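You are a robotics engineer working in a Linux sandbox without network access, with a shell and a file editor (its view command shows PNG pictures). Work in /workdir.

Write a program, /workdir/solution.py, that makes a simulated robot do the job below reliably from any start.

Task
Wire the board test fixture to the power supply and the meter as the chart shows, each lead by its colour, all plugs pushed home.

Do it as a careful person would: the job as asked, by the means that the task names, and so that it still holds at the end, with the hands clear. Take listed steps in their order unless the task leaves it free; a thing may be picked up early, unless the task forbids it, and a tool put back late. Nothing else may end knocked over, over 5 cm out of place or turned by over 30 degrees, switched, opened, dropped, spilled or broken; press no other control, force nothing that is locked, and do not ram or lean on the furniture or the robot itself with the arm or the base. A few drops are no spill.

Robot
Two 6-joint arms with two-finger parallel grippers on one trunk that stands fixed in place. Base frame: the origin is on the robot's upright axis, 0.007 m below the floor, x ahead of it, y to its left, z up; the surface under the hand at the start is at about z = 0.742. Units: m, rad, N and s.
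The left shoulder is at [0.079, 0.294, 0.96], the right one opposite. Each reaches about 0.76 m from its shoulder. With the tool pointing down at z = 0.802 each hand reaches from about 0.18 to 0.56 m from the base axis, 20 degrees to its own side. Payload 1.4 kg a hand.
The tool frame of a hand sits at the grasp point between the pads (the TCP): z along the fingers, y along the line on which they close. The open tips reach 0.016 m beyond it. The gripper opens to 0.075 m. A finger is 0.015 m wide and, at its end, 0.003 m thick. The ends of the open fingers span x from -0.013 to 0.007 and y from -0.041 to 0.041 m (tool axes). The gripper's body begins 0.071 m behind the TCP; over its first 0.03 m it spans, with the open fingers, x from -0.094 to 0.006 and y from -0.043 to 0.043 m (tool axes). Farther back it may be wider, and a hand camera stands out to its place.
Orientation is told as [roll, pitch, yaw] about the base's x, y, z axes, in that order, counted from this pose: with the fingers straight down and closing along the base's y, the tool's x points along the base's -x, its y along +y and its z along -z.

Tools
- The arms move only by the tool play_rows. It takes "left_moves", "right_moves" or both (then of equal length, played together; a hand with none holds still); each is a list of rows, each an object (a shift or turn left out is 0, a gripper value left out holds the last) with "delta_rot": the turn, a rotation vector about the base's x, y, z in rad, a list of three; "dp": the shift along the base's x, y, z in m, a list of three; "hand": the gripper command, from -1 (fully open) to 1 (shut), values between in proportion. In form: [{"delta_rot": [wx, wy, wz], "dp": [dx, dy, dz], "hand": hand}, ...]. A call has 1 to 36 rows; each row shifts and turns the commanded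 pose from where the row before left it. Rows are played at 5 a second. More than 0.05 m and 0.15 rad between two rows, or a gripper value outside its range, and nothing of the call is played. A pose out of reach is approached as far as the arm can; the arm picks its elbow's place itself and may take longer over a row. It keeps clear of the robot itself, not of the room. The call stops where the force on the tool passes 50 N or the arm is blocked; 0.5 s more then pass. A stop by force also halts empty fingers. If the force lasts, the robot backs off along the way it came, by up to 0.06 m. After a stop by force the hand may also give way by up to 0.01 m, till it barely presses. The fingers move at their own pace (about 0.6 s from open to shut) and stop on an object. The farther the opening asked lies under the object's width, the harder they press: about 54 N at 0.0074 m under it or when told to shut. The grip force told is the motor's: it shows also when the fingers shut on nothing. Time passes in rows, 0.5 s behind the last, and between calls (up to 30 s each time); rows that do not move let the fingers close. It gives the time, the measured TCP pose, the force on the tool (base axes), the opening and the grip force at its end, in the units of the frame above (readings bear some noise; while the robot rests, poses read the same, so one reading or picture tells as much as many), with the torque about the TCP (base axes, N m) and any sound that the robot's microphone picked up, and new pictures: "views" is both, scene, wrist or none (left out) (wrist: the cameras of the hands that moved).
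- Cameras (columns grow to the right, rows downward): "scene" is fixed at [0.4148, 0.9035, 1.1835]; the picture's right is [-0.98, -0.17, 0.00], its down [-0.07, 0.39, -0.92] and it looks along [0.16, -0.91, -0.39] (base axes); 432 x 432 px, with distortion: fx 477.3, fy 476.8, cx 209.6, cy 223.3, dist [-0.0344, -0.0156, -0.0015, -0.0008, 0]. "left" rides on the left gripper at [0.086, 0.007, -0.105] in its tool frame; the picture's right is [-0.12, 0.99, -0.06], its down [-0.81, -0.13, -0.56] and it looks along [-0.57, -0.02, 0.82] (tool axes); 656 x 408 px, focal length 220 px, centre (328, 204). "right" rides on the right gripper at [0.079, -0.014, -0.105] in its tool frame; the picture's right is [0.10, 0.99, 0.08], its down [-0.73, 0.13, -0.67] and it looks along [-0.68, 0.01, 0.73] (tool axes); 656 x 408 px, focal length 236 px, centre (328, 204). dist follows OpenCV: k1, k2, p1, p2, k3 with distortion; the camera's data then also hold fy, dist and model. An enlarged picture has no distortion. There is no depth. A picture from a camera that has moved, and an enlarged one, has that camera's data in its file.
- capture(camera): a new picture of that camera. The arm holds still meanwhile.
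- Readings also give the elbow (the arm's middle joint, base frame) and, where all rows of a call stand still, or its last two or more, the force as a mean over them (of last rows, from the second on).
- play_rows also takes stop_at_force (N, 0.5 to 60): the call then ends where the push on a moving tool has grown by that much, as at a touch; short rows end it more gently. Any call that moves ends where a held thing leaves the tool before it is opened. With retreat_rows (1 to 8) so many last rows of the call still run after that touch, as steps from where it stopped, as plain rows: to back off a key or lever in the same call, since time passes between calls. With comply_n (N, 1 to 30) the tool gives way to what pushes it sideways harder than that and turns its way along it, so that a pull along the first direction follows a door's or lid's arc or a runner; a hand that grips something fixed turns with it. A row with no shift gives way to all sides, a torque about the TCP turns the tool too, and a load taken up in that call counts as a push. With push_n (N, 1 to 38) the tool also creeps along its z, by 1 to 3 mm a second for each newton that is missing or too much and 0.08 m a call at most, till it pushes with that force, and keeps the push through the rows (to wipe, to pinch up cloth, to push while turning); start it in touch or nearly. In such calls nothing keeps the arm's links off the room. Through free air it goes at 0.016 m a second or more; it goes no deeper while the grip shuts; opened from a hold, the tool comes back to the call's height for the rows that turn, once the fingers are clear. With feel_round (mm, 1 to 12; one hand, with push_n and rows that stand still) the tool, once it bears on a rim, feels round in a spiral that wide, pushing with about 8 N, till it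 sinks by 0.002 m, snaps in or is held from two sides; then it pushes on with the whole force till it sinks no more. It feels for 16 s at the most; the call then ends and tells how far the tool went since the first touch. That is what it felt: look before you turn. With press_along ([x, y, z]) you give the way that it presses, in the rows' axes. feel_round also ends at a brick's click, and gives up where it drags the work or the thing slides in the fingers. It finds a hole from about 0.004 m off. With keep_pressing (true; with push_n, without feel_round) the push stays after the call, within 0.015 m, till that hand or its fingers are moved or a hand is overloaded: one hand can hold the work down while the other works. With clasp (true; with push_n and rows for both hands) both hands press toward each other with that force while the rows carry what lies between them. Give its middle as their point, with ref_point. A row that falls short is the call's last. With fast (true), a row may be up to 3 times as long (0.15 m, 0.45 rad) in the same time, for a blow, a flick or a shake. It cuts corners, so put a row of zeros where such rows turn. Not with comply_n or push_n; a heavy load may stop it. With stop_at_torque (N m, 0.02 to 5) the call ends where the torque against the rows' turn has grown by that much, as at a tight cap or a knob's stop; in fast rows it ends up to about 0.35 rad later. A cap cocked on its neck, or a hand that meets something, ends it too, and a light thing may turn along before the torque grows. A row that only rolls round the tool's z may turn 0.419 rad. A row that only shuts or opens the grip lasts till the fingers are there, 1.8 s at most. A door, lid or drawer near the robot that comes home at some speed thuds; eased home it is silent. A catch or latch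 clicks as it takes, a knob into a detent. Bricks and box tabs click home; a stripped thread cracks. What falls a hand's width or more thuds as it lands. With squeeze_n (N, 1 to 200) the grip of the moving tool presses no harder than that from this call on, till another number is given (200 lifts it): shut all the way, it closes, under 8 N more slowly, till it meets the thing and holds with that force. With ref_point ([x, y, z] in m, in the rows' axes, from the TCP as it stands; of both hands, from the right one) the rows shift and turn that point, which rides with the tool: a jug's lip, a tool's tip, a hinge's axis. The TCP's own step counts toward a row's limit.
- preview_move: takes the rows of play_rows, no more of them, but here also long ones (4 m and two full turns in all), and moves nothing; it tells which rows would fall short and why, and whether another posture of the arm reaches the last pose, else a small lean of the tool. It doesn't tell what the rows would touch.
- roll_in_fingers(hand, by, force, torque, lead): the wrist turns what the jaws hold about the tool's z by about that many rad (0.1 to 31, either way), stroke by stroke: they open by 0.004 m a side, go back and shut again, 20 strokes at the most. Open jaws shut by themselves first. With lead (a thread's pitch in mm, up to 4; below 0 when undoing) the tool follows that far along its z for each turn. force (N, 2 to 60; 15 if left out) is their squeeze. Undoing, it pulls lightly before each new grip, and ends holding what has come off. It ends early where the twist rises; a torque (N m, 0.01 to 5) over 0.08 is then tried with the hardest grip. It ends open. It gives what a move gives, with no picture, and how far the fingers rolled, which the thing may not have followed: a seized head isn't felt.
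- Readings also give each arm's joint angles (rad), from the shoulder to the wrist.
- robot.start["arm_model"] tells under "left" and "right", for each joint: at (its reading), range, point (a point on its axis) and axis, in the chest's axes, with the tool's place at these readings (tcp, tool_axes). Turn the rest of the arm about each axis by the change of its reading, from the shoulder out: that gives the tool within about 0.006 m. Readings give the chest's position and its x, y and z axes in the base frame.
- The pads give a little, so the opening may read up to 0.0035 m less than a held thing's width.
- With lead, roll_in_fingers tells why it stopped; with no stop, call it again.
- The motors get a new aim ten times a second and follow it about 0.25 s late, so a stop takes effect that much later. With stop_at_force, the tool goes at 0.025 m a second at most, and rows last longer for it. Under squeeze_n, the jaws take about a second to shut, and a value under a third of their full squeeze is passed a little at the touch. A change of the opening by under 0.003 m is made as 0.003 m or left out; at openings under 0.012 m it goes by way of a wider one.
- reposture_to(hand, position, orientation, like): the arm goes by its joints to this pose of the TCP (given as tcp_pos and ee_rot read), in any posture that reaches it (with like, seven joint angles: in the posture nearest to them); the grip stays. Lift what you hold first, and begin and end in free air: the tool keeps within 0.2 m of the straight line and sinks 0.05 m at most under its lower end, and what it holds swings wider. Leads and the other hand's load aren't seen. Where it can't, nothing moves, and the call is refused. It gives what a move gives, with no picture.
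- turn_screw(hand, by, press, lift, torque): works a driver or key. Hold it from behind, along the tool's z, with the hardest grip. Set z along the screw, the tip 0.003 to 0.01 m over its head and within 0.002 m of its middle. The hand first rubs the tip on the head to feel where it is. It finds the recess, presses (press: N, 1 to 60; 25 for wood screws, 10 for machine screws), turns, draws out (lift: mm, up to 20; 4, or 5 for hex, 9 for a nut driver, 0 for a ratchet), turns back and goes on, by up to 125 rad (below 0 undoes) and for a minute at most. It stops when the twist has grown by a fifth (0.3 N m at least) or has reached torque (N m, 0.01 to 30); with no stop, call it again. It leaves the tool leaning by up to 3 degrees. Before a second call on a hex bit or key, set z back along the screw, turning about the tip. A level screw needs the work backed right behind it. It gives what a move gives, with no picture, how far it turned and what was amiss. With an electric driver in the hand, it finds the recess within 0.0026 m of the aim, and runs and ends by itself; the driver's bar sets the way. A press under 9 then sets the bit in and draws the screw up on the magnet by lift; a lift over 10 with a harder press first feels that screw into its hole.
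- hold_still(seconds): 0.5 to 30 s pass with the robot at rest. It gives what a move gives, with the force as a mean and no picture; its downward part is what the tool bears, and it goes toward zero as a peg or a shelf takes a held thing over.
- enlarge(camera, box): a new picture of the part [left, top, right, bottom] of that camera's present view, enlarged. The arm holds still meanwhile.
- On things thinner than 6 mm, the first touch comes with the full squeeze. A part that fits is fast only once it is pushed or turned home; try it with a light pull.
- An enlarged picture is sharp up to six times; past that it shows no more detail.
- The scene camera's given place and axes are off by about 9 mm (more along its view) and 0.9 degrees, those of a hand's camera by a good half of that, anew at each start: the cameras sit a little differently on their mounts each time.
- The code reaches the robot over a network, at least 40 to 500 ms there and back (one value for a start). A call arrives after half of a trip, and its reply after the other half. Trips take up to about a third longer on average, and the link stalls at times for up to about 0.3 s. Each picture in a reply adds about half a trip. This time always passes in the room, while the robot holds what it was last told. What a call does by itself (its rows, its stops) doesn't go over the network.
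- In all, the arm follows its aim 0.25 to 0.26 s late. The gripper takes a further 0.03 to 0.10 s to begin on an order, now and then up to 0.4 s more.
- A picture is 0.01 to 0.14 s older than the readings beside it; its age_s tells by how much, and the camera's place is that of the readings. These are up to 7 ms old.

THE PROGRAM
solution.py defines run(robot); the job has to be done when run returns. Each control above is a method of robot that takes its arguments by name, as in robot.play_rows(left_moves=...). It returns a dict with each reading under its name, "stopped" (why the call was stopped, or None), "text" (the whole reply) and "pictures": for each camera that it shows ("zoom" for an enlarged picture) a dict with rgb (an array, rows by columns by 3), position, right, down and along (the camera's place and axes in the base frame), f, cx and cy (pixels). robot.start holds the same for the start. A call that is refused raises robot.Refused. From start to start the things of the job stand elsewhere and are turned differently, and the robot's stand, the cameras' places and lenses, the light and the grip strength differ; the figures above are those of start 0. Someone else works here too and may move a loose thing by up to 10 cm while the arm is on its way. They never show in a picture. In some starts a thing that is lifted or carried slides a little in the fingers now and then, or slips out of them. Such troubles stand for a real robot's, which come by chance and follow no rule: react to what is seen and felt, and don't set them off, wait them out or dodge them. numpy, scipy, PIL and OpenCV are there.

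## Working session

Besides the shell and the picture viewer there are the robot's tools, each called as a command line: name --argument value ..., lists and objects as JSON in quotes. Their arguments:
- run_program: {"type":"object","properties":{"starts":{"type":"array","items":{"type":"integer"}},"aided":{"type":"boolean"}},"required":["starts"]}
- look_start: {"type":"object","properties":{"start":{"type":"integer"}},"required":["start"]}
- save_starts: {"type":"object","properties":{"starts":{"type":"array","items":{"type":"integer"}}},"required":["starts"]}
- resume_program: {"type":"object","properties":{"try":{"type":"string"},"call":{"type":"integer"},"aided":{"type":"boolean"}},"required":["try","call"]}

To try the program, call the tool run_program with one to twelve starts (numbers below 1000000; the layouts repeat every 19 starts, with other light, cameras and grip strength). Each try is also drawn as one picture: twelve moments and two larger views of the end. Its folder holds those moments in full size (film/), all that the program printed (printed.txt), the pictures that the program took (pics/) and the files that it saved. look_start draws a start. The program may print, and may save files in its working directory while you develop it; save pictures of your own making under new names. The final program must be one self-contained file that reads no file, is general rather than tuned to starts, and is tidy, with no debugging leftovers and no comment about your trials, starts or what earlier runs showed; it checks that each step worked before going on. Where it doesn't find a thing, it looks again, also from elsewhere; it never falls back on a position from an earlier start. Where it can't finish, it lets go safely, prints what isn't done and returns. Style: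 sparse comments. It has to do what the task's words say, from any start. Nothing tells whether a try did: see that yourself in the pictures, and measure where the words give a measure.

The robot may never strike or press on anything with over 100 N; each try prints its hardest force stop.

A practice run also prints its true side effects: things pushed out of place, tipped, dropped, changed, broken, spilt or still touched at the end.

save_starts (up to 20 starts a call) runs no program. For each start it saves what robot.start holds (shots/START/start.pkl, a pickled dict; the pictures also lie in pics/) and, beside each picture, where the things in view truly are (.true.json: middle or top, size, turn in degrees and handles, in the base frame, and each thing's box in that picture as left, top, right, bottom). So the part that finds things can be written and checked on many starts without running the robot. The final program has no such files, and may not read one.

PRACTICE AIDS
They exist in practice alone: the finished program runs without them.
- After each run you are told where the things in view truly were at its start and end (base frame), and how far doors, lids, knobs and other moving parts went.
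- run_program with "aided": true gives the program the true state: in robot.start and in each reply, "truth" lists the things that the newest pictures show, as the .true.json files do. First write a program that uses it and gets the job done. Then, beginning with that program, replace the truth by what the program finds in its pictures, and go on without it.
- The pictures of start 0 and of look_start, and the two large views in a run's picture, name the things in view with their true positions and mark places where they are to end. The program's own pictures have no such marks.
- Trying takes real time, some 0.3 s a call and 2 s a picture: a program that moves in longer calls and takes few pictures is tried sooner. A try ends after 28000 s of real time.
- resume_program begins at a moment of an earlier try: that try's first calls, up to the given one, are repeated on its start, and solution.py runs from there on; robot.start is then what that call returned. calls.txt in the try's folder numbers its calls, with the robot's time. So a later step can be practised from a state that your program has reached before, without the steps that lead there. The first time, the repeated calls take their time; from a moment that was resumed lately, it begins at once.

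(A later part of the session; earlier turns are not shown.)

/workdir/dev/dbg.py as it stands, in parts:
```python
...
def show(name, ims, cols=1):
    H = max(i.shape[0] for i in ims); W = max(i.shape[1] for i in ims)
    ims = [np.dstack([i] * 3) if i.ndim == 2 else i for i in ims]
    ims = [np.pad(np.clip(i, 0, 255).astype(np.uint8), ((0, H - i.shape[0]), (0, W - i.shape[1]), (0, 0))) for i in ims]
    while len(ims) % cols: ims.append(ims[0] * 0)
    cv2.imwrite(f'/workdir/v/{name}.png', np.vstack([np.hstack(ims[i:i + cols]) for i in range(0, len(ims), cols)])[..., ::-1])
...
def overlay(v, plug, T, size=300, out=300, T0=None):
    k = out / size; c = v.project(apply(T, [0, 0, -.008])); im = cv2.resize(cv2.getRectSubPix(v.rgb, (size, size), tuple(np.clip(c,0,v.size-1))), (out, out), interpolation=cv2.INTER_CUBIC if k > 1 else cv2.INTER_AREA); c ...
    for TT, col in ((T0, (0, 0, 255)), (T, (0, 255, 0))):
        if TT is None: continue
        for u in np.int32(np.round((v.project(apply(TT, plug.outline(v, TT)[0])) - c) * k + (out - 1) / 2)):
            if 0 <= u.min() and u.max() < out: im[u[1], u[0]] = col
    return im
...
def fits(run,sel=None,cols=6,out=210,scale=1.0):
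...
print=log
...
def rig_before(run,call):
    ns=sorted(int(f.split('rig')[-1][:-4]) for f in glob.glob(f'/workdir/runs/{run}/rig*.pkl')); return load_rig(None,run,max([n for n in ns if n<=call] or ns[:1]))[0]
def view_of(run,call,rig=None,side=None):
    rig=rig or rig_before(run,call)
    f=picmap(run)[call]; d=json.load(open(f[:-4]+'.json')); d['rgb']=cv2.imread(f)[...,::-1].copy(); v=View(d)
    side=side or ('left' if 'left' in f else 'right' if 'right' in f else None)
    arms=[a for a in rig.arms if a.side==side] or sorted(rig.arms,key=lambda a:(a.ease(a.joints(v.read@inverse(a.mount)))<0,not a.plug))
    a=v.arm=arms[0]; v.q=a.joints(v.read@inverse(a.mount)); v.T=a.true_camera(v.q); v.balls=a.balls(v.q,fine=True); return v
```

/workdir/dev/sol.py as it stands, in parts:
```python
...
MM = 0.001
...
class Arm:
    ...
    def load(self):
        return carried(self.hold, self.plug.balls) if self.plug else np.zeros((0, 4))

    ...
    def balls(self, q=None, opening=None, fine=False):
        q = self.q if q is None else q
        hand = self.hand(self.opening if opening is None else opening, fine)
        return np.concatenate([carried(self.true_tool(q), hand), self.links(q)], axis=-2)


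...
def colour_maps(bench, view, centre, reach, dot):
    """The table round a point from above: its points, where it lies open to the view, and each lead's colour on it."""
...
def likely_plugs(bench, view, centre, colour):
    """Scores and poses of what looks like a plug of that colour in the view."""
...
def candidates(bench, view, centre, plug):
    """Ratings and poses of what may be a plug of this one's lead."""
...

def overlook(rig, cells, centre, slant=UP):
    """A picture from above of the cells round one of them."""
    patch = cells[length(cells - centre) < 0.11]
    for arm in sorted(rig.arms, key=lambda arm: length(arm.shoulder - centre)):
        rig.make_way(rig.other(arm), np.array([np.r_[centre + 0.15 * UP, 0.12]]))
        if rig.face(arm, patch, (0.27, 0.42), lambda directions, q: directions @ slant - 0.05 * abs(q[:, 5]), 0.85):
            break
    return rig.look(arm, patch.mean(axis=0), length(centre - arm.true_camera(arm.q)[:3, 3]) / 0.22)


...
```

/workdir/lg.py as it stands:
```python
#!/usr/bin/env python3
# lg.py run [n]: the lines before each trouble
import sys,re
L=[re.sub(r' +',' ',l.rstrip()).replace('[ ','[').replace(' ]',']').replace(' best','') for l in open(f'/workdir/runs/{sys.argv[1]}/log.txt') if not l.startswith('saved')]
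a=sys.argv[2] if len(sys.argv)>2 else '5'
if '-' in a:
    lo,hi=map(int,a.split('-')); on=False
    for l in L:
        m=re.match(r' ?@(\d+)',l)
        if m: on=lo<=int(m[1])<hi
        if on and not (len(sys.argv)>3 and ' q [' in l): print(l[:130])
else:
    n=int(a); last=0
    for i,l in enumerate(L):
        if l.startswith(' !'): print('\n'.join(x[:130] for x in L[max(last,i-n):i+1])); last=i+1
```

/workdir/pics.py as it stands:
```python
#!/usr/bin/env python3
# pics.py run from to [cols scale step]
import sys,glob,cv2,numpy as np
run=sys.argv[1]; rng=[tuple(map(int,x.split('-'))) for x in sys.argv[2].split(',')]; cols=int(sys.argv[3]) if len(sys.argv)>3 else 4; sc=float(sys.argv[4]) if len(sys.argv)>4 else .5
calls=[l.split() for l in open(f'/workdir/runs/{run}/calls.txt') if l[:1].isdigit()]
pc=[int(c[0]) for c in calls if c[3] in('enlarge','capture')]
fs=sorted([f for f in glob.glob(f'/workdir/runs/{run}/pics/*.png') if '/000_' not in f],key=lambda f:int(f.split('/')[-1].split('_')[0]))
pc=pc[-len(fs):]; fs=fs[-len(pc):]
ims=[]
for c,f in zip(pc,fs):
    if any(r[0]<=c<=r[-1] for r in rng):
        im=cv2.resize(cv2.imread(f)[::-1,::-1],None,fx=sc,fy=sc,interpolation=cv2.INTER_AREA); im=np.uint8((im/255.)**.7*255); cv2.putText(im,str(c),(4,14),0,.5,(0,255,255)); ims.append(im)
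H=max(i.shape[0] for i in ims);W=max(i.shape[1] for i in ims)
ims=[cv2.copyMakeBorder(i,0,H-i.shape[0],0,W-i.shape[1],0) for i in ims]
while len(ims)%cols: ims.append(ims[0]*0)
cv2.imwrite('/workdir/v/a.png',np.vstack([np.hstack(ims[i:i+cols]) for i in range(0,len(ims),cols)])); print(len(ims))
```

```bash
cd /workdir; cat src/88_insert.py src/95_run.py; cat dev/dbg.py
```

```text
# ---------------------------------------------------------------- plugging in

FLEX = 0.12 * MM
PUSHES = (7, 12, 17, 21, 25, 30, 35, 39)


def socket_view(rig, arm, plug):
    """A picture of the plug's socket. Where the print round it shows, the picture's pose is corrected by that."""
    panel, place = rig.bench.panels[plug.socket[0]], rig.bench.seat(plug)[:3, 3]
    view = rig.look(arm, place + 0.012 * UP, length(place - arm.true_camera(arm.q)[:3, 3]) / 0.06)
    clarity, _, pixel = register(view, panel, panel.frame(rig.bench), place, 0.012)
    view.anchored = clarity > CLEAR
    say("socket", (pixel - view.project(place)) * length(place - view.eye) / view.f, arm.side, round(clarity, 1))
    if view.anchored:
        ray = view.rays(pixel)
        view.T = pose(view.T[:3, :3], place - ray * ((place - view.eye) @ ray))
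    return view


def refind(rig, panel, point):
    """Look for an instrument that may have been moved."""
    for attempt in range(3):
        middle = apply(panel.frame(rig.bench), [0, 0, 0.02])
        arm = min(rig.arms, key=lambda arm: length(arm.shoulder - middle) + bool(arm.plug))
        slant = unit(UP + rig.random.normal(0, 0.2 * attempt, 3))
        if rig.face(arm, middle + ring(0.07, 0), (0.24, 0.45), lambda directions, q: directions @ slant, 0.6):
            if rig.bench.follow(rig.look(arm), panel, point):
                return


def triangulate(rig, arm, home, whim):
    """Measure a plug over its socket with both cameras. Returns its pose, or None if neither shows the socket."""
    def liking(directions, q):
        alike = (directions @ unit(eyes - home[:3, 3]).T).max(axis=1)
        return rig.random.normal(0, whim, len(q)) - np.maximum(alike - 0.4, 0) - abs(directions[:, 2] - 0.6)

    plug, helper = arm.plug, rig.other(arm)
    points = home[:3, 3] + np.vstack([np.outer(np.linspace(5 * MM, plug.metal + 0.014, 12), UP), ring(0.02, 8 * MM)[::3]])
    own = socket_view(rig, arm, plug)
    tool, eyes = own.T @ inverse(arm.true_mount()), [own.eye]
    guess, ray = tool @ arm.hold, unit(home[:3, 3] - own.eye)
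    guesses = [(plug, shifted(guess, ray * farther), 4 * abs(farther)) for farther in np.arange(-10, 11, 5) * MM]
    found, proof = guess if own.anchored else None, 0.25
    while len(eyes) < 4 and proof < 0.45 and rig.face(helper, points, (0.2, 0.45), liking, 0.85):
        view = socket_view(rig, helper, plug)
        eyes.append(view.eye)
        if view.anchored:
            T = best_fit([view, own], guesses, spreads(1.5, 2.5), [0.2 * MM, 0.2 * MM if own.anchored else 3 * MM])[1]
            score = best_fit([view], [(plug, T, 0)], spreads(0.2, 0.3))[2]
            if score > proof:
                found, proof = T, score
    rig.make_way(helper, arm.balls(wound_up(arm, arm.q, arm.hold)).reshape(-1, 4), 0.03)
    if own.anchored:
        arm.hold = inverse(tool) @ found
    return found


def line_up(rig, arm, whim):
    """Bring the plug just over its socket. Returns its pose when home and now, or None if it needs another grip."""
    plug, panel = arm.plug, rig.bench.panels[arm.plug.socket[0]]
    for _ in range(4):
        way, planned, place = insertion(rig, arm, plug, arm.hold), arm.hold, panel.place
        if way is None:
            return None
        home, socket = way[1], panel.sockets[plug.socket[1]]
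        q = arm.solve(shifted(home, np.outer([0.1, 0.085, 0.07, 0.055, 0.04], UP)) @ inverse(arm.hold))
        above = next((q for q in q if arm.ease(q) > 0.06 and rig.room(arm, q) > 0.012), q[-1])
        rig.make_way(rig.other(arm), arm.balls(np.array([above, q[-1]])).reshape(-1, 4))
        rig.travel(arm, above)
        inspect(rig, arm)
        if not rig.bench.follow(rig.look(arm, home[:3, 3], 2.2), panel, socket):
            refind(rig, panel, socket)
        elif shift_between(planned, arm.hold) < 4 * MM and panel.place is place:
            rig.glide(arm, shifted(home, (plug.metal + 8 * MM) * UP) @ inverse(arm.hold), 2, 0.25)
            T = triangulate(rig, arm, home, whim)
            if T is not None:
                return home, T
    raise Trouble("could not line the plug up")


def stir(rig, arm, home, hold):
    """Circle the tip just over the panel, to move any cord off the socket."""
    tool = shifted(home, (arm.plug.metal + MM) * UP) @ inverse(hold)
    rig.glide(arm, tool)
    radii = np.minimum(np.arange(1, 31) * 0.7 * MM, 14 * MM)
    path = arm.solve(shifted(tool, rz(np.arange(30) * 35 * DEG)[..., 0] * radii[:, None]))
    path = path[(arm.ease(path) > 0.03) & (arm.leeway(np.nan_to_num(path)) > 4 * MM)]
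    rig.play(arm, np.vstack([path + np.outer((-1) ** np.arange(len(path)), STICTION), arm.solve(tool)]))


def poise(rig, arm, home, hold):
    """Steer the tip to the very mouth of the socket. Returns the hold as seen there, and the aim's offset."""
    plug = arm.plug
    hover = shifted(home, (plug.metal + 2 * MM) * UP)
    rig.glide(arm, hover @ inverse(hold))
    view = socket_view(rig, arm, plug)
    if view.anchored:
        guess = view.T @ inverse(arm.true_mount()) @ arm.hold
        _, T, score = best_fit([view], [(plug, guess, 0)], spreads(0.4, 0.6))
        hold = inverse(arm.tool) @ (T if score > 0.25 else guess)
    return hold, rig.settle(arm, hover @ inverse(hold), apply(hold, plug.metal * UP), 0.4 * MM)


def push(rig, arm, home, hold, offset):
    """Push the plug down, harder and harder until it snaps in. Returns how far from home it then seems to be."""
    plug, tip = arm.plug, apply(hold, arm.plug.metal * UP)

    def depth():
        return apply(inverse(home) @ arm.tool, tip)[2]

    def astray():
        return length(apply(inverse(home) @ arm.tool, tip)[:2])

    def press(depths, forces):
        """The joints' aims are wound up so that the force goes straight down."""
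        q = arm.solve(shifted(home, offset + np.outer(plug.metal - depths, UP)) @ inverse(hold)) + np.zeros((len(forces), 1))
        if not np.isfinite(q).all():
            raise Trouble(f"out of the {arm.side} arm's reach")
        shake = np.r_[(-1) ** np.arange(len(q) - 1), 0]
        rig.play(arm, q + np.outer(forces, arm.winding(q[0], tip)) + np.outer(shake, STICTION))

    say("hover", apply(inverse(home) @ arm.tool, tip), offset)
    if astray() > 1.5 * MM:
        return plug.metal
    plug.standing, reached, force = True, depth(), 3
    try:
        press(np.maximum(np.array([-1, 0, 1, 1, 1, 1]) * MM, reached), [0, 0, 1, 2, 3, 3])
        for force in PUSHES:
            press(min(depth() + MM, plug.metal + FLEX * force), [force - 2] + [force] * 4)
            say(force, apply(inverse(home) @ arm.tool, tip), arm.force)
            reached = min(depth() - FLEX * force, plug.metal - 0.1 * MM)
            barred = force > (15 if plug.kind == "banana" else 24) and reached < 1.5 * MM
            if "snap" in rig.heard or barred or astray() > (1.5 + 0.27 * force) * MM:
                break
    except Trouble:
        force = 0 if rig.reply["stopped"] else max(force - 5, 0)
    snapped = "snap" in rig.heard
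    press(np.linspace(depth(), reached, 6), force * np.linspace(0.9, 0, 6) ** 2)
    if snapped or "snap" in rig.heard:
        return 0.0
    hold = hold @ inverse(arm.hold)
    inspect(rig, arm)
    tip = apply(hold @ arm.hold, plug.metal * UP)
    say("after", apply(inverse(home) @ arm.tool, tip))
    return plug.metal if astray() > 4 * MM else max(plug.metal - depth(), 0.1 * MM)


def drive_home(rig, arm, home, hold, offset):
    """Push a plug in and let go of it if it stands in its socket. Else lift it off again and return False."""
    plug = arm.plug
    proud = push(rig, arm, home, hold, offset)
    plug.standing = proud < 0.45 * plug.metal
    if plug.standing:
        plug.T, plug.home, arm.plug = shifted(home, proud * UP), proud == 0, None
        rig.grip(arm, span(plug, arm.hold) + 0.012)
        rig.withdraw(arm, 0.09)
        rig.bench.furnish()
    else:
        rig.glide(arm, shifted(home, (plug.metal + 0.01) * UP) @ inverse(hold), 0, 0.06)
    return plug.standing


def insert(rig, arm):
    """Plug in what the arm holds and let go of it. False if it takes another grip."""
    for attempt in range(4):
        lined = arm.end == "rear" and arm.hold[2, 2] > 0.6 and 4 * MM < cover_of(arm) < 20 * MM and line_up(rig, arm, 0.1 * attempt)
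        if not lined:
            return False
        home, hold = lined[0], inverse(arm.tool) @ lined[1]
        if attempt % 2:
            stir(rig, arm, home, hold)
        home = shifted(home, np.r_[rig.random.normal(0, 0.3 * MM * (attempt > 1), 2), 0])
        if drive_home(rig, arm, home, *poise(rig, arm, home, hold)):
            return True
        if attempt == 1 and arm.plug.mate.standing:
            hoist(rig, arm)
    return False


def examine(rig, plug):
    """Look whether a plug stands in its socket, and whether it is home."""
    seat = rig.bench.seat(plug)
    home = pose(rz(heading(plug.T[:3, 1]) - np.pi / 2) @ DOWN, seat[:3, 3])
    points, heights = home[:3, 3] + np.vstack([ring(0.011, 8 * MM)[::2], ring(0.011, 0.02)[::2]]), []
    for attempt in range(5):
        slant = unit(UP - rz(2.4 * attempt) @ seat[:3, 1])
        for arm in sorted(rig.arms, key=lambda arm: length(arm.shoulder - home[:3, 3] - 0.1 * slant)):
            if rig.face(arm, points, (0.19, 0.3), lambda directions, q: directions @ slant, 0.7):
                break
        else:
            continue
        view = socket_view(rig, arm, plug)
        spread, play = spreads(np.array([0.2, 0.2, 2]), np.array([1, 1, 8])), [0.2 * MM if view.anchored else 2 * MM]
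        T, shown = max((plug.fit([view], shifted(home, rise * plug.metal * UP), spread, play) for rise in (0, 0.3, 0.6)),
                       key=lambda fit: fit[1][0] - 8 * abs(fit[0] - home)[2, 3])
        note("examine", plug, [view], home, T, shown)
        if shown[0] * plug.purity(view, T) > 0.42:
            heights.append((T - home)[2, 3])
            if min(heights) < MM or len(heights) > 2:
                break
    plug.T = shifted(home, min(heights, default=0) * UP)
    plug.standing, plug.home = bool(heights), min(heights, default=1) < MM
    rig.bench.furnish()


def push_again(rig, plug, whim):
    """Take hold of a plug that stands proud in its socket, and push it home."""
    holds = [hold_for("rear", angle * DEG, roll) for angle in (8, 18, 28) for roll in ROLLS]
    ways = [(way[0] + rig.random.normal(0, whim), arm, hold) for arm in rig.arms for hold in holds
            for way in [insertion(rig, arm, plug, hold)] if way]
    if not ways:
        raise Trouble("no hand can get at the plug")
    _, arm, hold = min(ways, key=lambda way: way[0])
    grasp(rig, plug, arm, "rear", hold, span(plug, hold) + 0.014)
    home = pose(plug.T[:3, :3], rig.bench.seat(plug)[:3, 3])
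    hold = inverse(arm.tool) @ shifted(home, (plug.T - home)[2, 3] * UP)
    drive_home(rig, arm, home, hold, np.zeros(3))
# ---------------------------------------------------------------- the job

def pick_up(rig, plug, whim):
    plug.grips = {(arm, "rear"): rear_grips(rig, arm, plug) for arm in rig.arms}
    if not any(plug.grips.values()):
        raise Trouble("its socket is out of reach")
    views = find(rig, plug, whim > 0)
    reach = length((rig.bench.seat(plug) - plug.mate.T)[:3, 3] + 0.1 * UP)
    plug.tether = LEAD if plug.mate.standing else max(LEAD, reach + 0.02)
    plug.grips.update({(arm, "front"): front_grips(rig, arm, plug) for arm in rig.arms})
    arm, *grip = choose_grip(rig, plug, views, whim)
    grasp(rig, plug, arm, *grip)
    rig.withdraw(arm)
    inspect(rig, arm)
    if plug.mate.standing:
        with contextlib.suppress(Trouble):
            hoist(rig, arm)


def plug_in(rig):
    """Pass the held plug between the hands until one has it from behind, and plug it in."""
    for _ in range(7):
        arm = next((arm for arm in rig.arms if arm.plug), None)
        arm and stage(rig, arm)
        if arm is None or insert(rig, arm):
            return
        hand_over(rig, arm)
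    raise Trouble("the plug did not go in")


def list_plugs(rig, wiring):
    """The plugs in the order of work: the leads nearest the instruments first, each to its nearer socket first."""
    bench = rig.bench
    leads = [[Plug(colour, socket, bench.scale) for socket in sockets] for colour, sockets in wiring.items()]
    for a, b in leads:
        a.mate, b.mate = b, a
    glimpse(rig, [a for a, _ in leads])
    for lead in leads:
        lead.sort(key=lambda plug: length((bench.seat(plug) - plug.T)[:3, 3]))
    leads.sort(key=lambda lead: (lead[0].kind == "banana", abs(apply(inverse(bench.row()), lead[0].T[:3, 3])[0])))
    return [plug for lead in leads for plug in lead]


def work_on(rig, plug, whim):
    """One try at bringing a plug home."""
    stage(rig, plug)
    try:
        let_go(rig)
        if plug.standing:
            examine(rig, plug)
        if not plug.home:
            (push_again if plug.standing else pick_up)(rig, plug, whim)
            plug_in(rig)
    except Trouble as trouble:
        print(f"{plug}: {trouble}")


def wire(rig):
    plugs = rig.bench.plugs
    for turn_number in range(3):
        for plug, attempt in itertools.product(plugs, range(4)):
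            if not plug.home:
                work_on(rig, plug, 0.12 * (attempt + turn_number))
        let_go(rig)
        for plug in sorted(plugs, key=lambda plug: plug.T[1, 3]):
            if plug.standing:
                examine(rig, plug)
        if all(plug.home for plug in plugs):
            return


def park(rig):
    with contextlib.suppress(Trouble):
        let_go(rig)
    for arm in rig.arms * 2:
        with contextlib.suppress(Trouble):
            if length(arm.q - arm.rest) > 0.2:
                rig.travel(arm, arm.rest)


def run(robot):
    rig = Rig(robot)
    try:
        rig.bench.plugs = list_plugs(rig, survey(rig))
        wire(rig)
    except Trouble as trouble:
        print(f"Stopped: {trouble}")
    park(rig)
    undone = [str(plug) for plug in rig.bench.plugs if not plug.home] if rig.bench.plugs else ["all leads"]
    print("Not done: " + "; ".join(undone) if undone else "All plugs are home.")
from sol import *
import pickle, time
np.set_printoptions(precision=4, suppress=True, linewidth=200)
class Spy:
    def __init__(s, robot):
        s.r = robot; s.start = robot.start; s.Refused = robot.Refused; s.n = 0; s.truth = robot.start.get('truth'); s.all = {}; s.t = robot.start.get('t', 0); s.c = time.process_time()
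    def __getattr__(s, name):
        def f(**k):
            t0 = time.time(); c0 = time.process_time(); s.n += 1; r = getattr(s.r, name)(**k)
            st = [f.name for f in traceback.extract_stack()[:-1] if f.name not in ('run', 'wire', 'work_on', 'call', 'play', 'look', '<module>', 'main', 'plug_in', 'pick_up', 'insert')][-3:]
            lag = ''
            if name == 'play_rows':
                fr = sys._getframe(2).f_locals
                if 'aims' in fr:
                    a = fr['arm']; R = Rotation.from_euler('xyz', r[a.side + '_ee_rot']).as_matrix() @ DOWN
                    lag = f"{a.side[0]}{'*' if a.plug else ''} {len(fr['rows'])} " + str(np.int32(np.nan_to_num(a.joints(fr['aims'][fr['first'] + len(fr['rows'])]) - a.joints(pose(R, r[a.side + '_tcp_pos']))) * 1e3))
            TIMES.write(f"{s.n} {name} cpu {c0 - s.c:.1f} real {time.time() - t0:.1f} sim {r.get('t', s.t) - s.t:.1f} {'>'.join(st)} {lag}\n"); TIMES.flush(); s.t = r.get('t', s.t); s.c = time.process_time()
            if r.get('truth'):
                s.truth = r['truth']
                for t in s.truth: s.all[(t['name'], tuple(np.round(t['centre'], 2)))] = t
            x = [l for l in r['text'].split('\n') if not l.startswith(('t:', 'left_', 'right_', 'chest', 'head', 'taken', 'left joints', 'right joints')) and 'times; it has' not in l and 'stops so far' not in l]
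            if x: print('   #', s.n, x)
            return r
        return f
def thing(T, name, i=0): return [t for t in T if name in t['name']][i]
def tool_at(p, yaw=0, tilt=0, lean=0): return pose(rz(yaw * DEG) @ ry(-tilt * DEG) @ rx(lean * DEG) @ DOWN, p)
def save_rig(rig, extra=None):
    r = rig.robot; rig.robot = None; sg = rig.bench.sightings; rig.bench.sightings = []; P = rig.bench.panels
    rig.bench.panels = {n: p.place for n, p in P.items()}
    reply, rig.reply = rig.reply, {k: v for k, v in rig.reply.items() if k != 'pictures'}
    for a in rig.arms: a.lens.smooth = a.lens.rgb = None
    pickle.dump((rig, extra), open(f'rig{r.n}.pkl', 'wb')); rig.robot = r; rig.bench.sightings = sg; rig.bench.panels = P; print('saved at', r.n)
def load_rig(robot, run, n):
    rig, extra = pickle.load(open(f'/workdir/runs/{run}/rig{n}.pkl', 'rb'))
    if robot: rig.robot = Spy(robot); rig.robot.n = n
    for k, place in rig.bench.panels.items(): rig.bench.panels[k] = Panel(k); rig.bench.panels[k].place = place
    return rig, extra
def truth_map(rig, T):
    A = np.array([thing(T, n)['centre'][:2] for n in CASES]); B = np.array([rig.bench.panels[n].place[:2] for n in CASES])
    a = (A - A.mean(0)) @ [1, 1j]; b = (B - B.mean(0)) @ [1, 1j]; R = rz(np.angle((b * a.conj()).sum()))
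    return pose(R, np.r_[B.mean(0), rig.bench.z] - R @ np.r_[A.mean(0), thing(T, 'fixture')['foot_top_z'][0]])
def plug_truth(rig, a, name):
    rig.robot.capture(camera=a.side)
    t = min([t for t in rig.robot.truth if name in t['name']], key=lambda t: np.linalg.norm(apply(rig.W, t['centre']) - a.tool[:3, 3]))
    print('  n', rig.robot.n, 'plug', t['centre'], 'in tool', (apply(inverse(a.tool) @ rig.W, t['centre']) * 1000).round(1), 'yaw', t['yaw'], 'tilt', t['tilt'], 'tool tilt', round(np.arccos(-a.tool[2, 2]) / DEG, 1), 'w', a.opening, 'F', a.force, rig.reply[a.side + '_grip_force'])
    return t
def strip(v):
    import copy; v = copy.copy(v); v.side = v.arm.side; v.tool = v.arm.true_tool(v.q); v.arm = None; v.grey = v.smooth = None; return v
def unstrip(v): v.smooth = blur(np.float32(v.rgb), .7); v.grey = v.rgb.max(axis=2).astype(np.float32); return v
def tri(pairs):
    A = np.zeros((3, 3)); b = np.zeros(3)
    for v, uv in pairs:
        d = v.rays(uv); M = np.eye(3) - np.outer(d, d); A += M; b += M @ v.T[:3, 3]
    return np.linalg.solve(A, b)
def show(name, ims, cols=1):
    H = max(i.shape[0] for i in ims); W = max(i.shape[1] for i in ims)
    ims = [np.dstack([i] * 3) if i.ndim == 2 else i for i in ims]
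    ims = [np.pad(np.clip(i, 0, 255).astype(np.uint8), ((0, H - i.shape[0]), (0, W - i.shape[1]), (0, 0))) for i in ims]
    while len(ims) % cols: ims.append(ims[0] * 0)
    cv2.imwrite(f'/workdir/v/{name}.png', np.vstack([np.hstack(ims[i:i + cols]) for i in range(0, len(ims), cols)])[..., ::-1])
import glob
def datas():
    for f in sorted(glob.glob('/workdir/runs/*/data.pkl')): yield f.split('/')[-2], pickle.load(open(f, 'rb'))
def rig_of(run): return load_rig(None, run, int(glob.glob(f'/workdir/runs/{run}/rig*.pkl')[0].split('rig')[-1][:-4]))[0]
def overlay(v, plug, T, size=300, out=300, T0=None):
    k = out / size; c = v.project(apply(T, [0, 0, -.008])); im = cv2.resize(cv2.getRectSubPix(v.rgb, (size, size), tuple(np.clip(c,0,v.size-1))), (out, out), interpolation=cv2.INTER_CUBIC if k > 1 else cv2.INTER_AREA); c=np.clip(c,0,v.size-1)
    for TT, col in ((T0, (0, 0, 255)), (T, (0, 255, 0))):
        if TT is None: continue
        for u in np.int32(np.round((v.project(apply(TT, plug.outline(v, TT)[0])) - c) * k + (out - 1) / 2)):
            if 0 <= u.min() and u.max() < out: im[u[1], u[0]] = col
    return im
def lying(p, h): return pose(rz(h) @ ry(np.pi / 2), p) @ pose(p=(0, 0, .012))
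WIRING={'red':[('supply','PLUS'),('fixture','PLUS')],'black':[('supply','MINUS'),('fixture','MINUS')],'white':[('supply','USB'),('fixture','CHARGE')],'yellow':[('meter','VOLTS'),('fixture','PROBE')]}
def mkplugs(rig):
    out=[]
    for c,ss in WIRING.items():
        a,b=[Plug(c,s,rig.bench.scale) for s in ss]; a.mate,b.mate=b,a; out+=[a,b]
    return out
def hs(h): return f'a{np.arctan2(h[0,2],h[2,2])/DEG:.0f} r{np.arctan2(h[1,0],h[1,1])/DEG:.0f} p{(h[:3,3]*1e3).round(1)}'
import sol
LOG=[]
def hook(name, plug, views, T0, T, shown):
    d=gap(pose(), inverse(T0)@T); print(f'  {len(LOG)} {name} {plug.colour} d',(d[:3]*1e3).round(1),(d[3:]/DEG).round(1),'q',shown.round(2))
    LOG.append((name,plug.colour,plug.socket,[strip(v) for v in views],T0,T,shown)); pickle.dump(LOG[-1],open(f'fit{len(LOG)-1:03d}.pkl','wb'))
sol.HOOK=hook
def fits(run,sel=None,cols=6,out=210,scale=1.0):
    ims=[]
    try: scale=rig_of(run).bench.scale
    except Exception: pass
    for f in sorted(glob.glob(f'/workdir/runs/{run}/fit*.pkl')):
        if sel is not None and int(f[-7:-4]) not in sel: continue
        name,c,s,vs,T0,T,q=pickle.load(open(f,'rb')); pl=Plug(c,s,scale)
        for v in vs:
            unstrip(v); im=overlay(v,pl,T,int(min(400,.075*v.f/length(v.eye-T[:3,3]))),out)[::-1,::-1].copy(); cv2.putText(im,f'{f[-7:-4]} {name} {v.side[0]}',(2,12),0,.4,(255,255,0)); ims.append(im)
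    show('a',ims,cols)
def true_plug(rig,p,pick=0):
    T=list(rig.robot.all.values()) or rig.T0; W=rig.W
    c=[t for t in rig.T0 if t['name']==p.colour+' plug' and (p.kind=='banana' or (t['size'][0]>.0142)==(p.kind=='USB'))]
    t=sorted(c,key=lambda t:t['centre'][1])[pick]; return lying(apply(W,t['centre']),(t['yaw']+90)*DEG)@pose(rz(np.pi))

import builtins, sys, traceback
VERB=open('log.txt','w') if '/runs/' in __import__('os').getcwd() or not __import__('os').getcwd().startswith('/workdir') else sys.stdout
TIMES=open('times.txt' if VERB is not sys.stdout else '/dev/null','w')
def log(*a): builtins.print(*a,file=VERB,flush=True)
def both(*a): builtins.print(*a); log(*a)
print=log
def say(a,p,*r): log('   ',a,(np.array(p)*1e3).round(1),*r)
def stage(rig,x):
    if isinstance(x,Plug): both(f'@{rig.robot.n} t{rig.reply["t"]:.0f} {x.colour[0]}>{x.socket[0][0]}{x.socket[1]}')
    else: log(f' @{rig.robot.n}',x.side,x.end,hs(x.hold),'w',x.opening,'cover',round(cover_of(x)*1e3,1))
    save_rig(rig)
sol.say,sol.stage,sol.print=say,stage,both
import json
def picmap(run):
    calls=[l.split() for l in open(f'/workdir/runs/{run}/calls.txt') if l[:1].isdigit()]
    pc=[int(c[0]) for c in calls if c[3] in('enlarge','capture')]
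    fs=sorted([f for f in glob.glob(f'/workdir/runs/{run}/pics/*.png') if '/000_' not in f],key=lambda f:int(f.split('/')[-1].split('_')[0]))
    return dict(zip(pc[-len(fs):],fs[-len(pc):]))
def rig_before(run,call):
    ns=sorted(int(f.split('rig')[-1][:-4]) for f in glob.glob(f'/workdir/runs/{run}/rig*.pkl')); return load_rig(None,run,max([n for n in ns if n<=call] or ns[:1]))[0]
def view_of(run,call,rig=None,side=None):
    rig=rig or rig_before(run,call)
    f=picmap(run)[call]; d=json.load(open(f[:-4]+'.json')); d['rgb']=cv2.imread(f)[...,::-1].copy(); v=View(d)
    side=side or ('left' if 'left' in f else 'right' if 'right' in f else None)
    arms=[a for a in rig.arms if a.side==side] or sorted(rig.arms,key=lambda a:(a.ease(a.joints(v.read@inverse(a.mount)))<0,not a.plug))
    a=v.arm=arms[0]; v.q=a.joints(v.read@inverse(a.mount)); v.T=a.true_camera(v.q); v.balls=a.balls(v.q,fine=True); return v
```

```bash
cd /workdir; ls runs | tail -5; ./lg.py 032_start42 300-320; cd dev; python3 -c "
from dbg import *
fits('032_start42',list(range(68,76))+list(range(94,101)),6,210)"
```

```text
029_start41
030_start41
031_start41
032_start42
032_start44
@301 t637 b>sMINUS
 72 black d [-2.2 0.4 -0.3] [-1.7 -2.7 -2.9] q [0.87 0.83 0.65]
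 73 black d [1.7 -1.4 0.2] [-0.4 2.4 3.4] q [0.75 0.84 0.74]
 74 black d [-0.9 -0.3 -2.2] [-0.3 0.4 1.8] q [0.74 0.6 0.83]
 75 black d [-0.3 1.1 0.5] [0.1 0.5 1.1] q [0.6 0.7 0.83]
 grip 13.5
 ! 316 black lead to supply MINUS: the fingers did not close on the plug
@316 t672 b>sMINUS
 76 black d [-1.1 1.5 -0.5] [-12.8 -0.1 -0.3] q [0.77 0.78 0.74]
 77 black d [-1. 1.2 -1.1] [0.1 -0.8 0.1] q [0.63 0.56 0.76]
 78 black d [-0.7 -0.9 -1.1] [-0.1 0.4 -0.] q [0.73 0.71 0.72]
 79 black d [-0.1 -0.5 -0.3] [-0.2 1. -0.1] q [0.68 0.64 0.71]
 grip 10.0
 80 black d [-0.8 -1.1 0.8] [2.4 1. 0.6] q [0.69 0.57 0.64]
```

View /workdir/v/a.png

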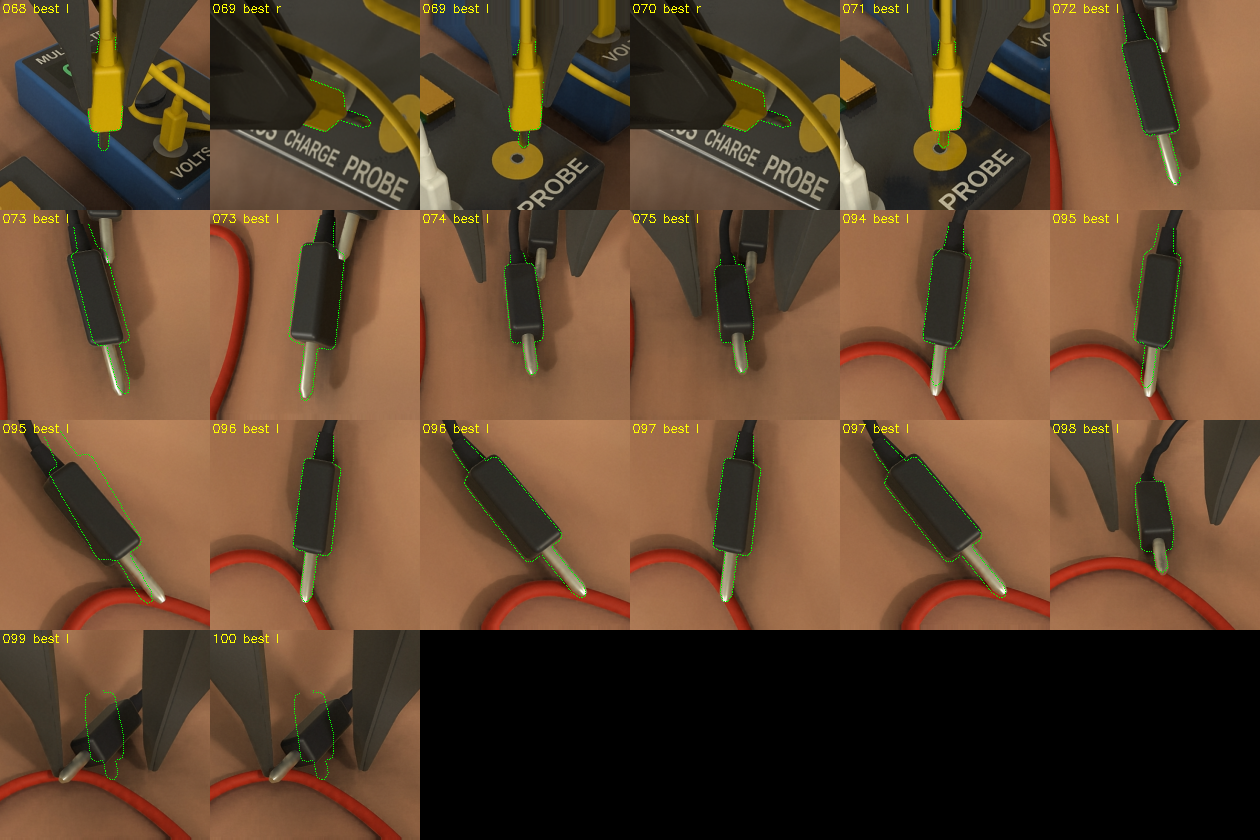

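```bash
cd /workdir; ./lg.py 032_start44 225-243; ./lg.py 032_start44 310-364; cd dev; python3 -c "
from dbg import *
fits('032_start44',list(range(56,61))+list(range(74,88)),7,190)"
```

```text
@229 t455 y>fPROBE
 56 yellow d [-3.4 -0.6 0.1] [-0.9 -0. -0.1] q [0.95 0.92 0.7]
 57 yellow d [-7.5 -0.4 -2.2] [-0.1 -1.1 0.2] q [0.82 0.87 0.53]
 58 yellow d [-1.1 0.5 1.6] [3.3 0.5 -1.] q [0.94 0.8 0.8]
 59 yellow d [0.2 5.3 0.2] [5.3 -0.3 -0.1] q [0.16 0.61 0.02]
 60 yellow d [-0. 0.3 0.4] [-0.5 0.1 -0.] q [0.16 0.61 0.02]
 ! 242 yellow lead to fixture PROBE: the plug is no longer where it was
@242 t480 y>fPROBE
 61 yellow d [0.2 -0.1 0.4] [9.7 6.5 12.] q [0.95 0.9 0.64]
 62 yellow d [-2.1 2.4 -2.4] [3.8 2.7 4.6] q [0.89 0.87 0.55]
 63 yellow d [0.8 0.6 -1.8] [-1.2 0.1 -2.] q [0.94 0.41 0.77]
 64 yellow d [0.1 0.1 -0.1] [-0.7 0. -1.9] q [0.91 0. 0.68]
 grip 9.6
 65 yellow d [-0.2 -2. -3.4] [-0.4 -0.5 0.1] q [0.84 0.33 0.66]
@325 t636 b>fMINUS
 76 black d [-0.9 3.3 -4.2] [-6.4 -2.6 3.9] q [0.42 0.19 0.36]
 77 black d [0.9 -4.2 1.8] [14.9 5.1 -0.9] q [0.51 0.34 0.3]
 78 black d [1.2 -3.7 -2.5] [9. -2.9 0.2] q [0.41 0.05 0.18]
 79 black d [0.9 0.1 2.5] [-0. 2.6 0.4] q [0.44 0.12 0.26]
 80 black d [-4.5 -0.8 -0.3] [0.3 -6.1 -6.] q [0.58 0.36 0.76]
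 81 black d [-2. -0.3 -1.9] [6. 0.8 -3.6] q [0.57 0.43 0.84]
 82 black d [-1.9 -0.4 -2.3] [-0.5 6.1 0.4] q [0.38 0.4 0.59]
 83 black d [-12. 0.5 0.5] [-3. -12. 12.7] q [0.52 0.66 0.77]
 84 black d [-2.4 -0.2 1.4] [0.3 -0.8 0.4] q [0.55 0.66 0.81]
 85 black d [-0.2 -0.7 0.3] [-0.7 -0.4 0.5] q [0.65 0.57 0.71]
 86 black d [-0.2 0.5 1.3] [0.2 -0.7 -0.] q [0.48 0.38 0.74]
 87 black d [-0.1 -0. -0.] [0.2 -0.4 -0.1] q [0.48 0.42 0.74]
 grip 0.0
 ! 363 black lead to fixture MINUS: the fingers did not close on the plug
@363 t713 b>fMINUS
 88 black d [-0.6 -0.1 2.4] [-0.1 1.3 0.7] q [0.79 0.74 0.79]
 89 black d [-0.1 0.4 -0.8] [-0. -0. 1.5] q [0.69 0.76 0.78]
 90 black d [-0.8 0.8 -0.7] [-0.5 0. 0.9] q [0.53 0.77 0.84]
 91 black d [-0.2 0.5 0.6] [0.1 0.4 -0.3] q [0.52 0.71 0.82]
 grip 9.3
 92 black d [-2.4 0.2 2.9] [-0.8 -2. -0.3] q [0.86 0.78 0.69]
```

View /workdir/v/a.png

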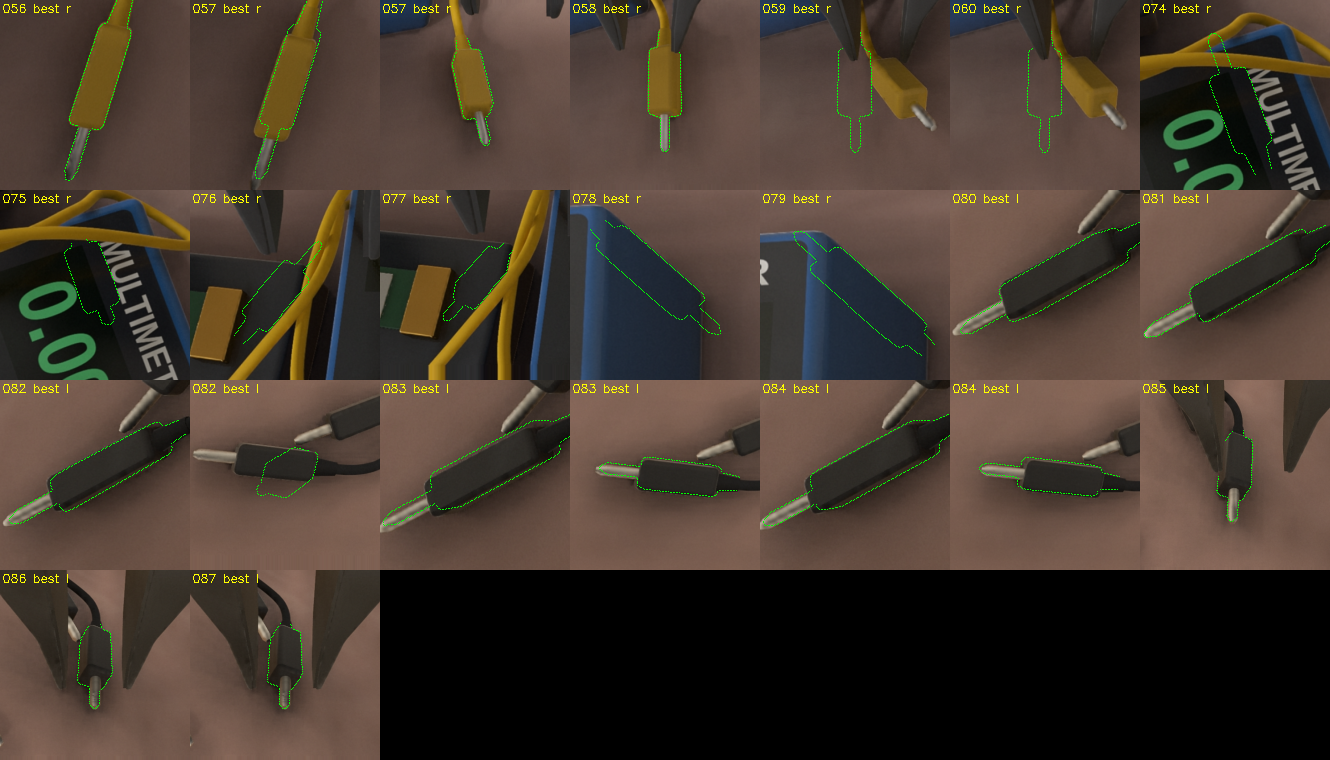

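```bash
cd /workdir; grep '^@' runs/032_start44/log.txt; awk '$1>=290 && $1<=360 {print $1,$2,$4,$8,$9,$10}' runs/032_start44/times.txt | column -c 200; grep '^@' runs/032_start42/log.txt;
```

```text
@48 t111 w>fCHARGE
@120 t256 w>sUSB
@167 t343 y>mVOLTS
@229 t455 y>fPROBE
@242 t480 y>fPROBE
@296 t581 b>fMINUS
@325 t636 b>fMINUS
@363 t713 b>fMINUS
@426 t829 b>sMINUS
@489 t950 r>sPLUS
@555 t1070 r>fPLUS
@46 t113 w>fCHARGE
@108 t247 w>sUSB
@135 t294 w>sUSB
@189 t407 y>mVOLTS
@246 t527 y>fPROBE
@301 t637 b>sMINUS
@316 t672 b>sMINUS
@383 t810 b>fMINUS
@394 t838 b>fMINUS
@445 t938 r>sPLUS
@506 t1058 r>fPLUSbash: column: command not found
```

```bash
cd /workdir; awk '$1>=296 && $1<=360 {printf "%s %s %s %s | ", $1,substr($2,1,4),$9,$10}' runs/032_start44/times.txt | sed 's/overlook/ov/g; s/travel/tr/g'; ./pics.py 032_start44 296-325 4 0.5
```

```text
296 play drive_home>withdraw>glide l | 297 play let_go>withdraw>glide l | 298 play ov>face>tr r | 299 enla _run_code>find>ov  | 300 play ov>face>tr r | 301 enla _run_code>find>ov  | 302 play ov>face>tr r | 303 enla _run_code>find>ov  | 304 play ov>make_way>tr l | 305 play ov>face>tr r | 306 enla _run_code>find>ov  | 307 enla find>recognise>close_up  | 308 play ov>face>tr r | 309 enla _run_code>find>ov  | 310 play ov>face>tr r | 311 enla _run_code>find>ov  | 312 play ov>face>tr r | 313 enla _run_code>find>ov  | 314 play ov>face>tr r | 315 enla _run_code>find>ov  | 316 play ov>face>tr r | 317 enla _run_code>find>ov  | 318 play ov>face>tr l | 319 enla _run_code>find>ov  | 320 play ov>make_way>tr l | 321 play ov>face>tr r | 322 enla _run_code>find>ov  | 323 play ov>make_way>tr r | 324 play ov>face>tr l | 325 enla _run_code>find>ov  | 326 play ov>face>tr r | 327 enla _run_code>find>ov  | 328 play ov>face>tr r | 329 enla _run_code>find>ov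  | 330 play ov>face>tr r | 331 enla _run_code>find>ov  | 332 play ov>face>tr r | 333 enla _run_code>find>ov  | 334 play ov>face>tr r | 335 enla _run_code>find>ov  | 336 enla find>recognise>close_up  | 337 play ov>face>tr r | 338 enla _run_code>find>ov  | 339 play ov>face>tr r | 340 enla _run_code>find>ov  | 341 play ov>face>tr r | 342 enla _run_code>find>ov  | 343 enla find>recognise>close_up  | 344 play ov>face>tr r | 345 enla _run_code>find>ov  | 346 play ov>make_way>tr r | 347 play ov>face>tr l | 348 enla _run_code>find>ov  | 349 play ov>face>tr l | 350 enla _run_code>find>ov  | 351 play ov>face>tr l | 352 enla _run_code>find>ov  | 353 enla find>recognise>close_up  | 354 play recognise>face>tr l | 355 enla find>recognise>close_up  | 356 play _run_code>grasp>tr l | 357 play _run_code>grasp>glide l | 358 enla grasp>look_again>close_up  | 359 play _run_code>grasp>glide l | 360 enla grasp>look_again>close_up  | 16
```

View /workdir/v/a.png

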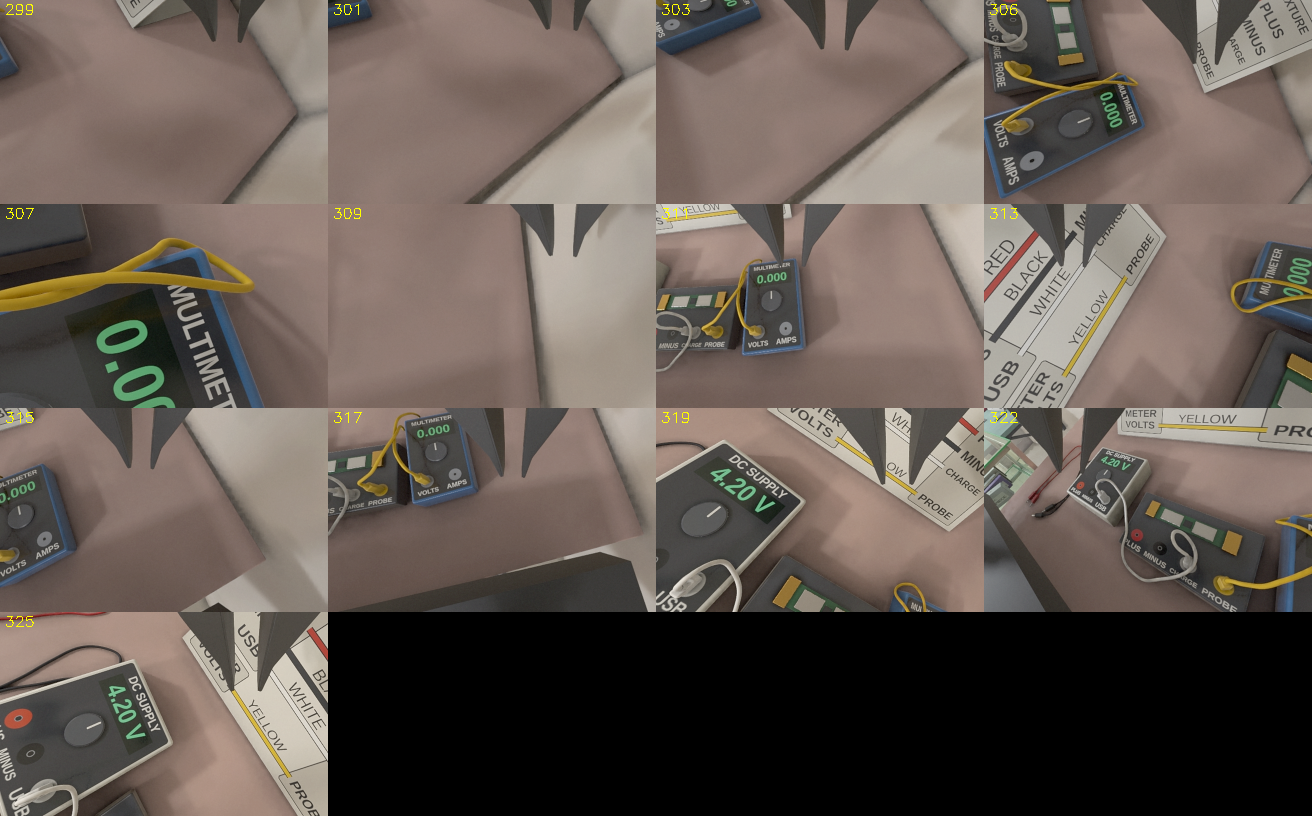

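```bash
cd /workdir; ./lg.py 032_start42 108-150; cd dev; python3 -c "
from dbg import *
fits('032_start42',list(range(17,28)),7,190)"; cd ..; cp v/a.png v/b.png; ./pics.py 032_start42 108-140 5 0.4
```

```text
@108 t247 w>sUSB
 19 white d [2.4 4.8 0.4] [-3.3 2.3 24.3] q [0.55 0.15 0.38]
 20 white d [1. -0.1 -3.2] [0.3 -2.5 34.3] q [0.74 0.17 0.3]
 21 white d [-2.4 -2.6 -0.7] [-7.8 0.9 10.8] q [0.67 0.19 0.05]
 22 white d [0.4 -0.7 -1.5] [-7.8 -3.7 2.2] q [0.7 0.16 0.05]
 23 white d [0.4 1.9 -0.2] [-18.7 -13.2 -4.] q [0.56 0.14 0.47]
 24 white d [0.7 1.7 1.3] [-0.6 0.1 1.3] q [0.55 0.12 0.47]
 ! 135 white lead to supply USB: could not find the plug
@135 t294 w>sUSB
 25 white d [-1.3 1.4 0.5] [11.7 -1.2 7.3] q [0.56 0.65 0.41]
 26 white d [0.7 2.5 -2.1] [20.5 -1. -2.6] q [0.67 0.25 0.66]
 27 white d [-0.8 0. 1.2] [2.7 -2.5 -11.] q [0.89 0.67 0.42]
 28 white d [1.1 0.3 0.2] [-0. 0.2 0.4] q [0.92 0.43 0.79]
 29 white d [0.8 -0.9 -0.7] [0.8 0.1 0.4] q [0.9 0.38 0.84]
 grip 7.8
 30 white d [-0. -0.7 1.5] [1.3 0.2 0.3] q [0.89 0.4 0.61]
20
```

View /workdir/v/a.png

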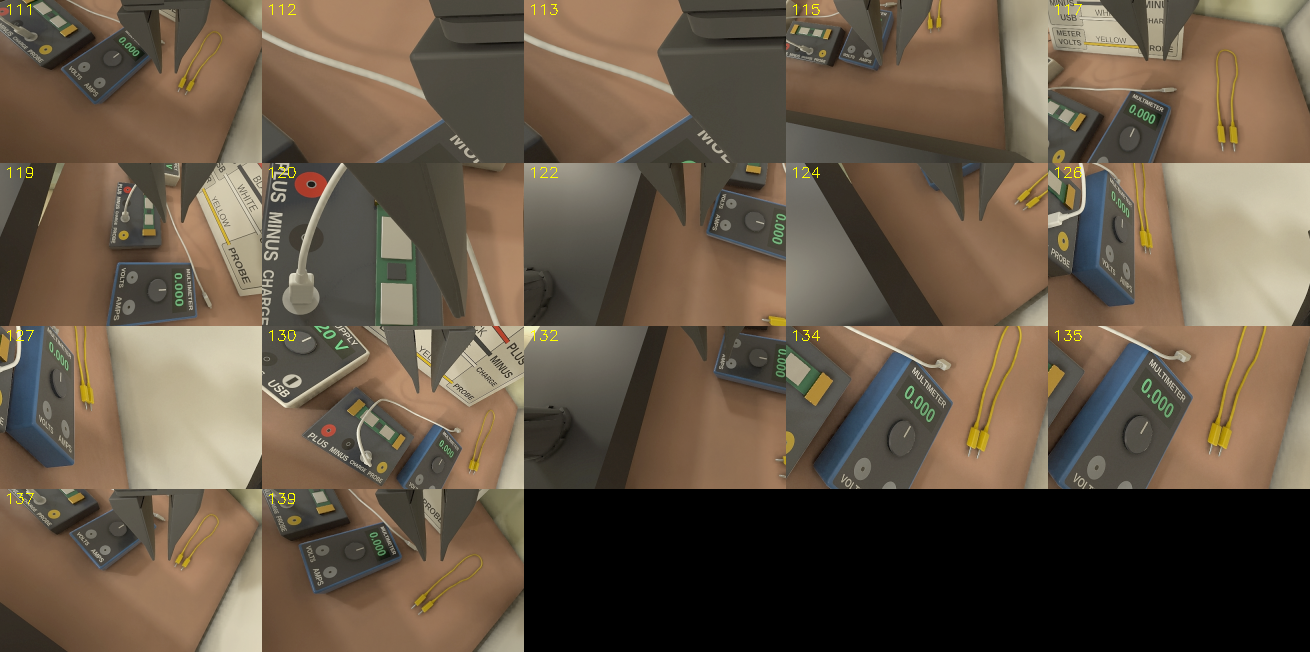

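```bash
cd /workdir/dev; cat > /tmp/a.py <<'E'
from dbg import *
run='032_start42'; rig=rig_before(run,108); b=rig.bench
pl=[p for p in b.plugs if p.kind=='USB'][0]
ims=[]
for c in (117,119,130,139):
    v=view_of(run,c,rig,'right')
    v.balls=v.arm.balls(v.q,fine=True)
    name,_,_,vs,T0,T,q=pickle.load(open(f'/workdir/runs/{run}/fit027.pkl','rb'))
    cen=T[:3,3]; print(c,'true',cen-[0,0,b.z], T[2,:3].round(2))
    for s,g in likely_plugs(b,v,cen,'white'): print('  ',round(s,2),g[:3,3])
    print([ (round(s,2),g[:3,3]) for s,g in candidates(b,v,cen,pl)])
    pts,bare,maps=colour_maps(b,v,cen,.1,1.5*MM)
    ims+=[overlay(v,pl,T,100,300),cv2.resize(maps['white']*255,(300,300))]
show('a',ims,4)
E
PYTHONPATH=. python3 /tmp/a.py
```

```text
Traceback (most recent call last):
  File "/tmp/a.py", line 1, in <module>
    from dbg import *
  File "/workdir/dev/dbg.py", line 1, in <module>
    from sol import *
  File "/workdir/dev/sol.py", line 8, in <module>
    import cv2
ModuleNotFoundError: No module named 'cv2'
```

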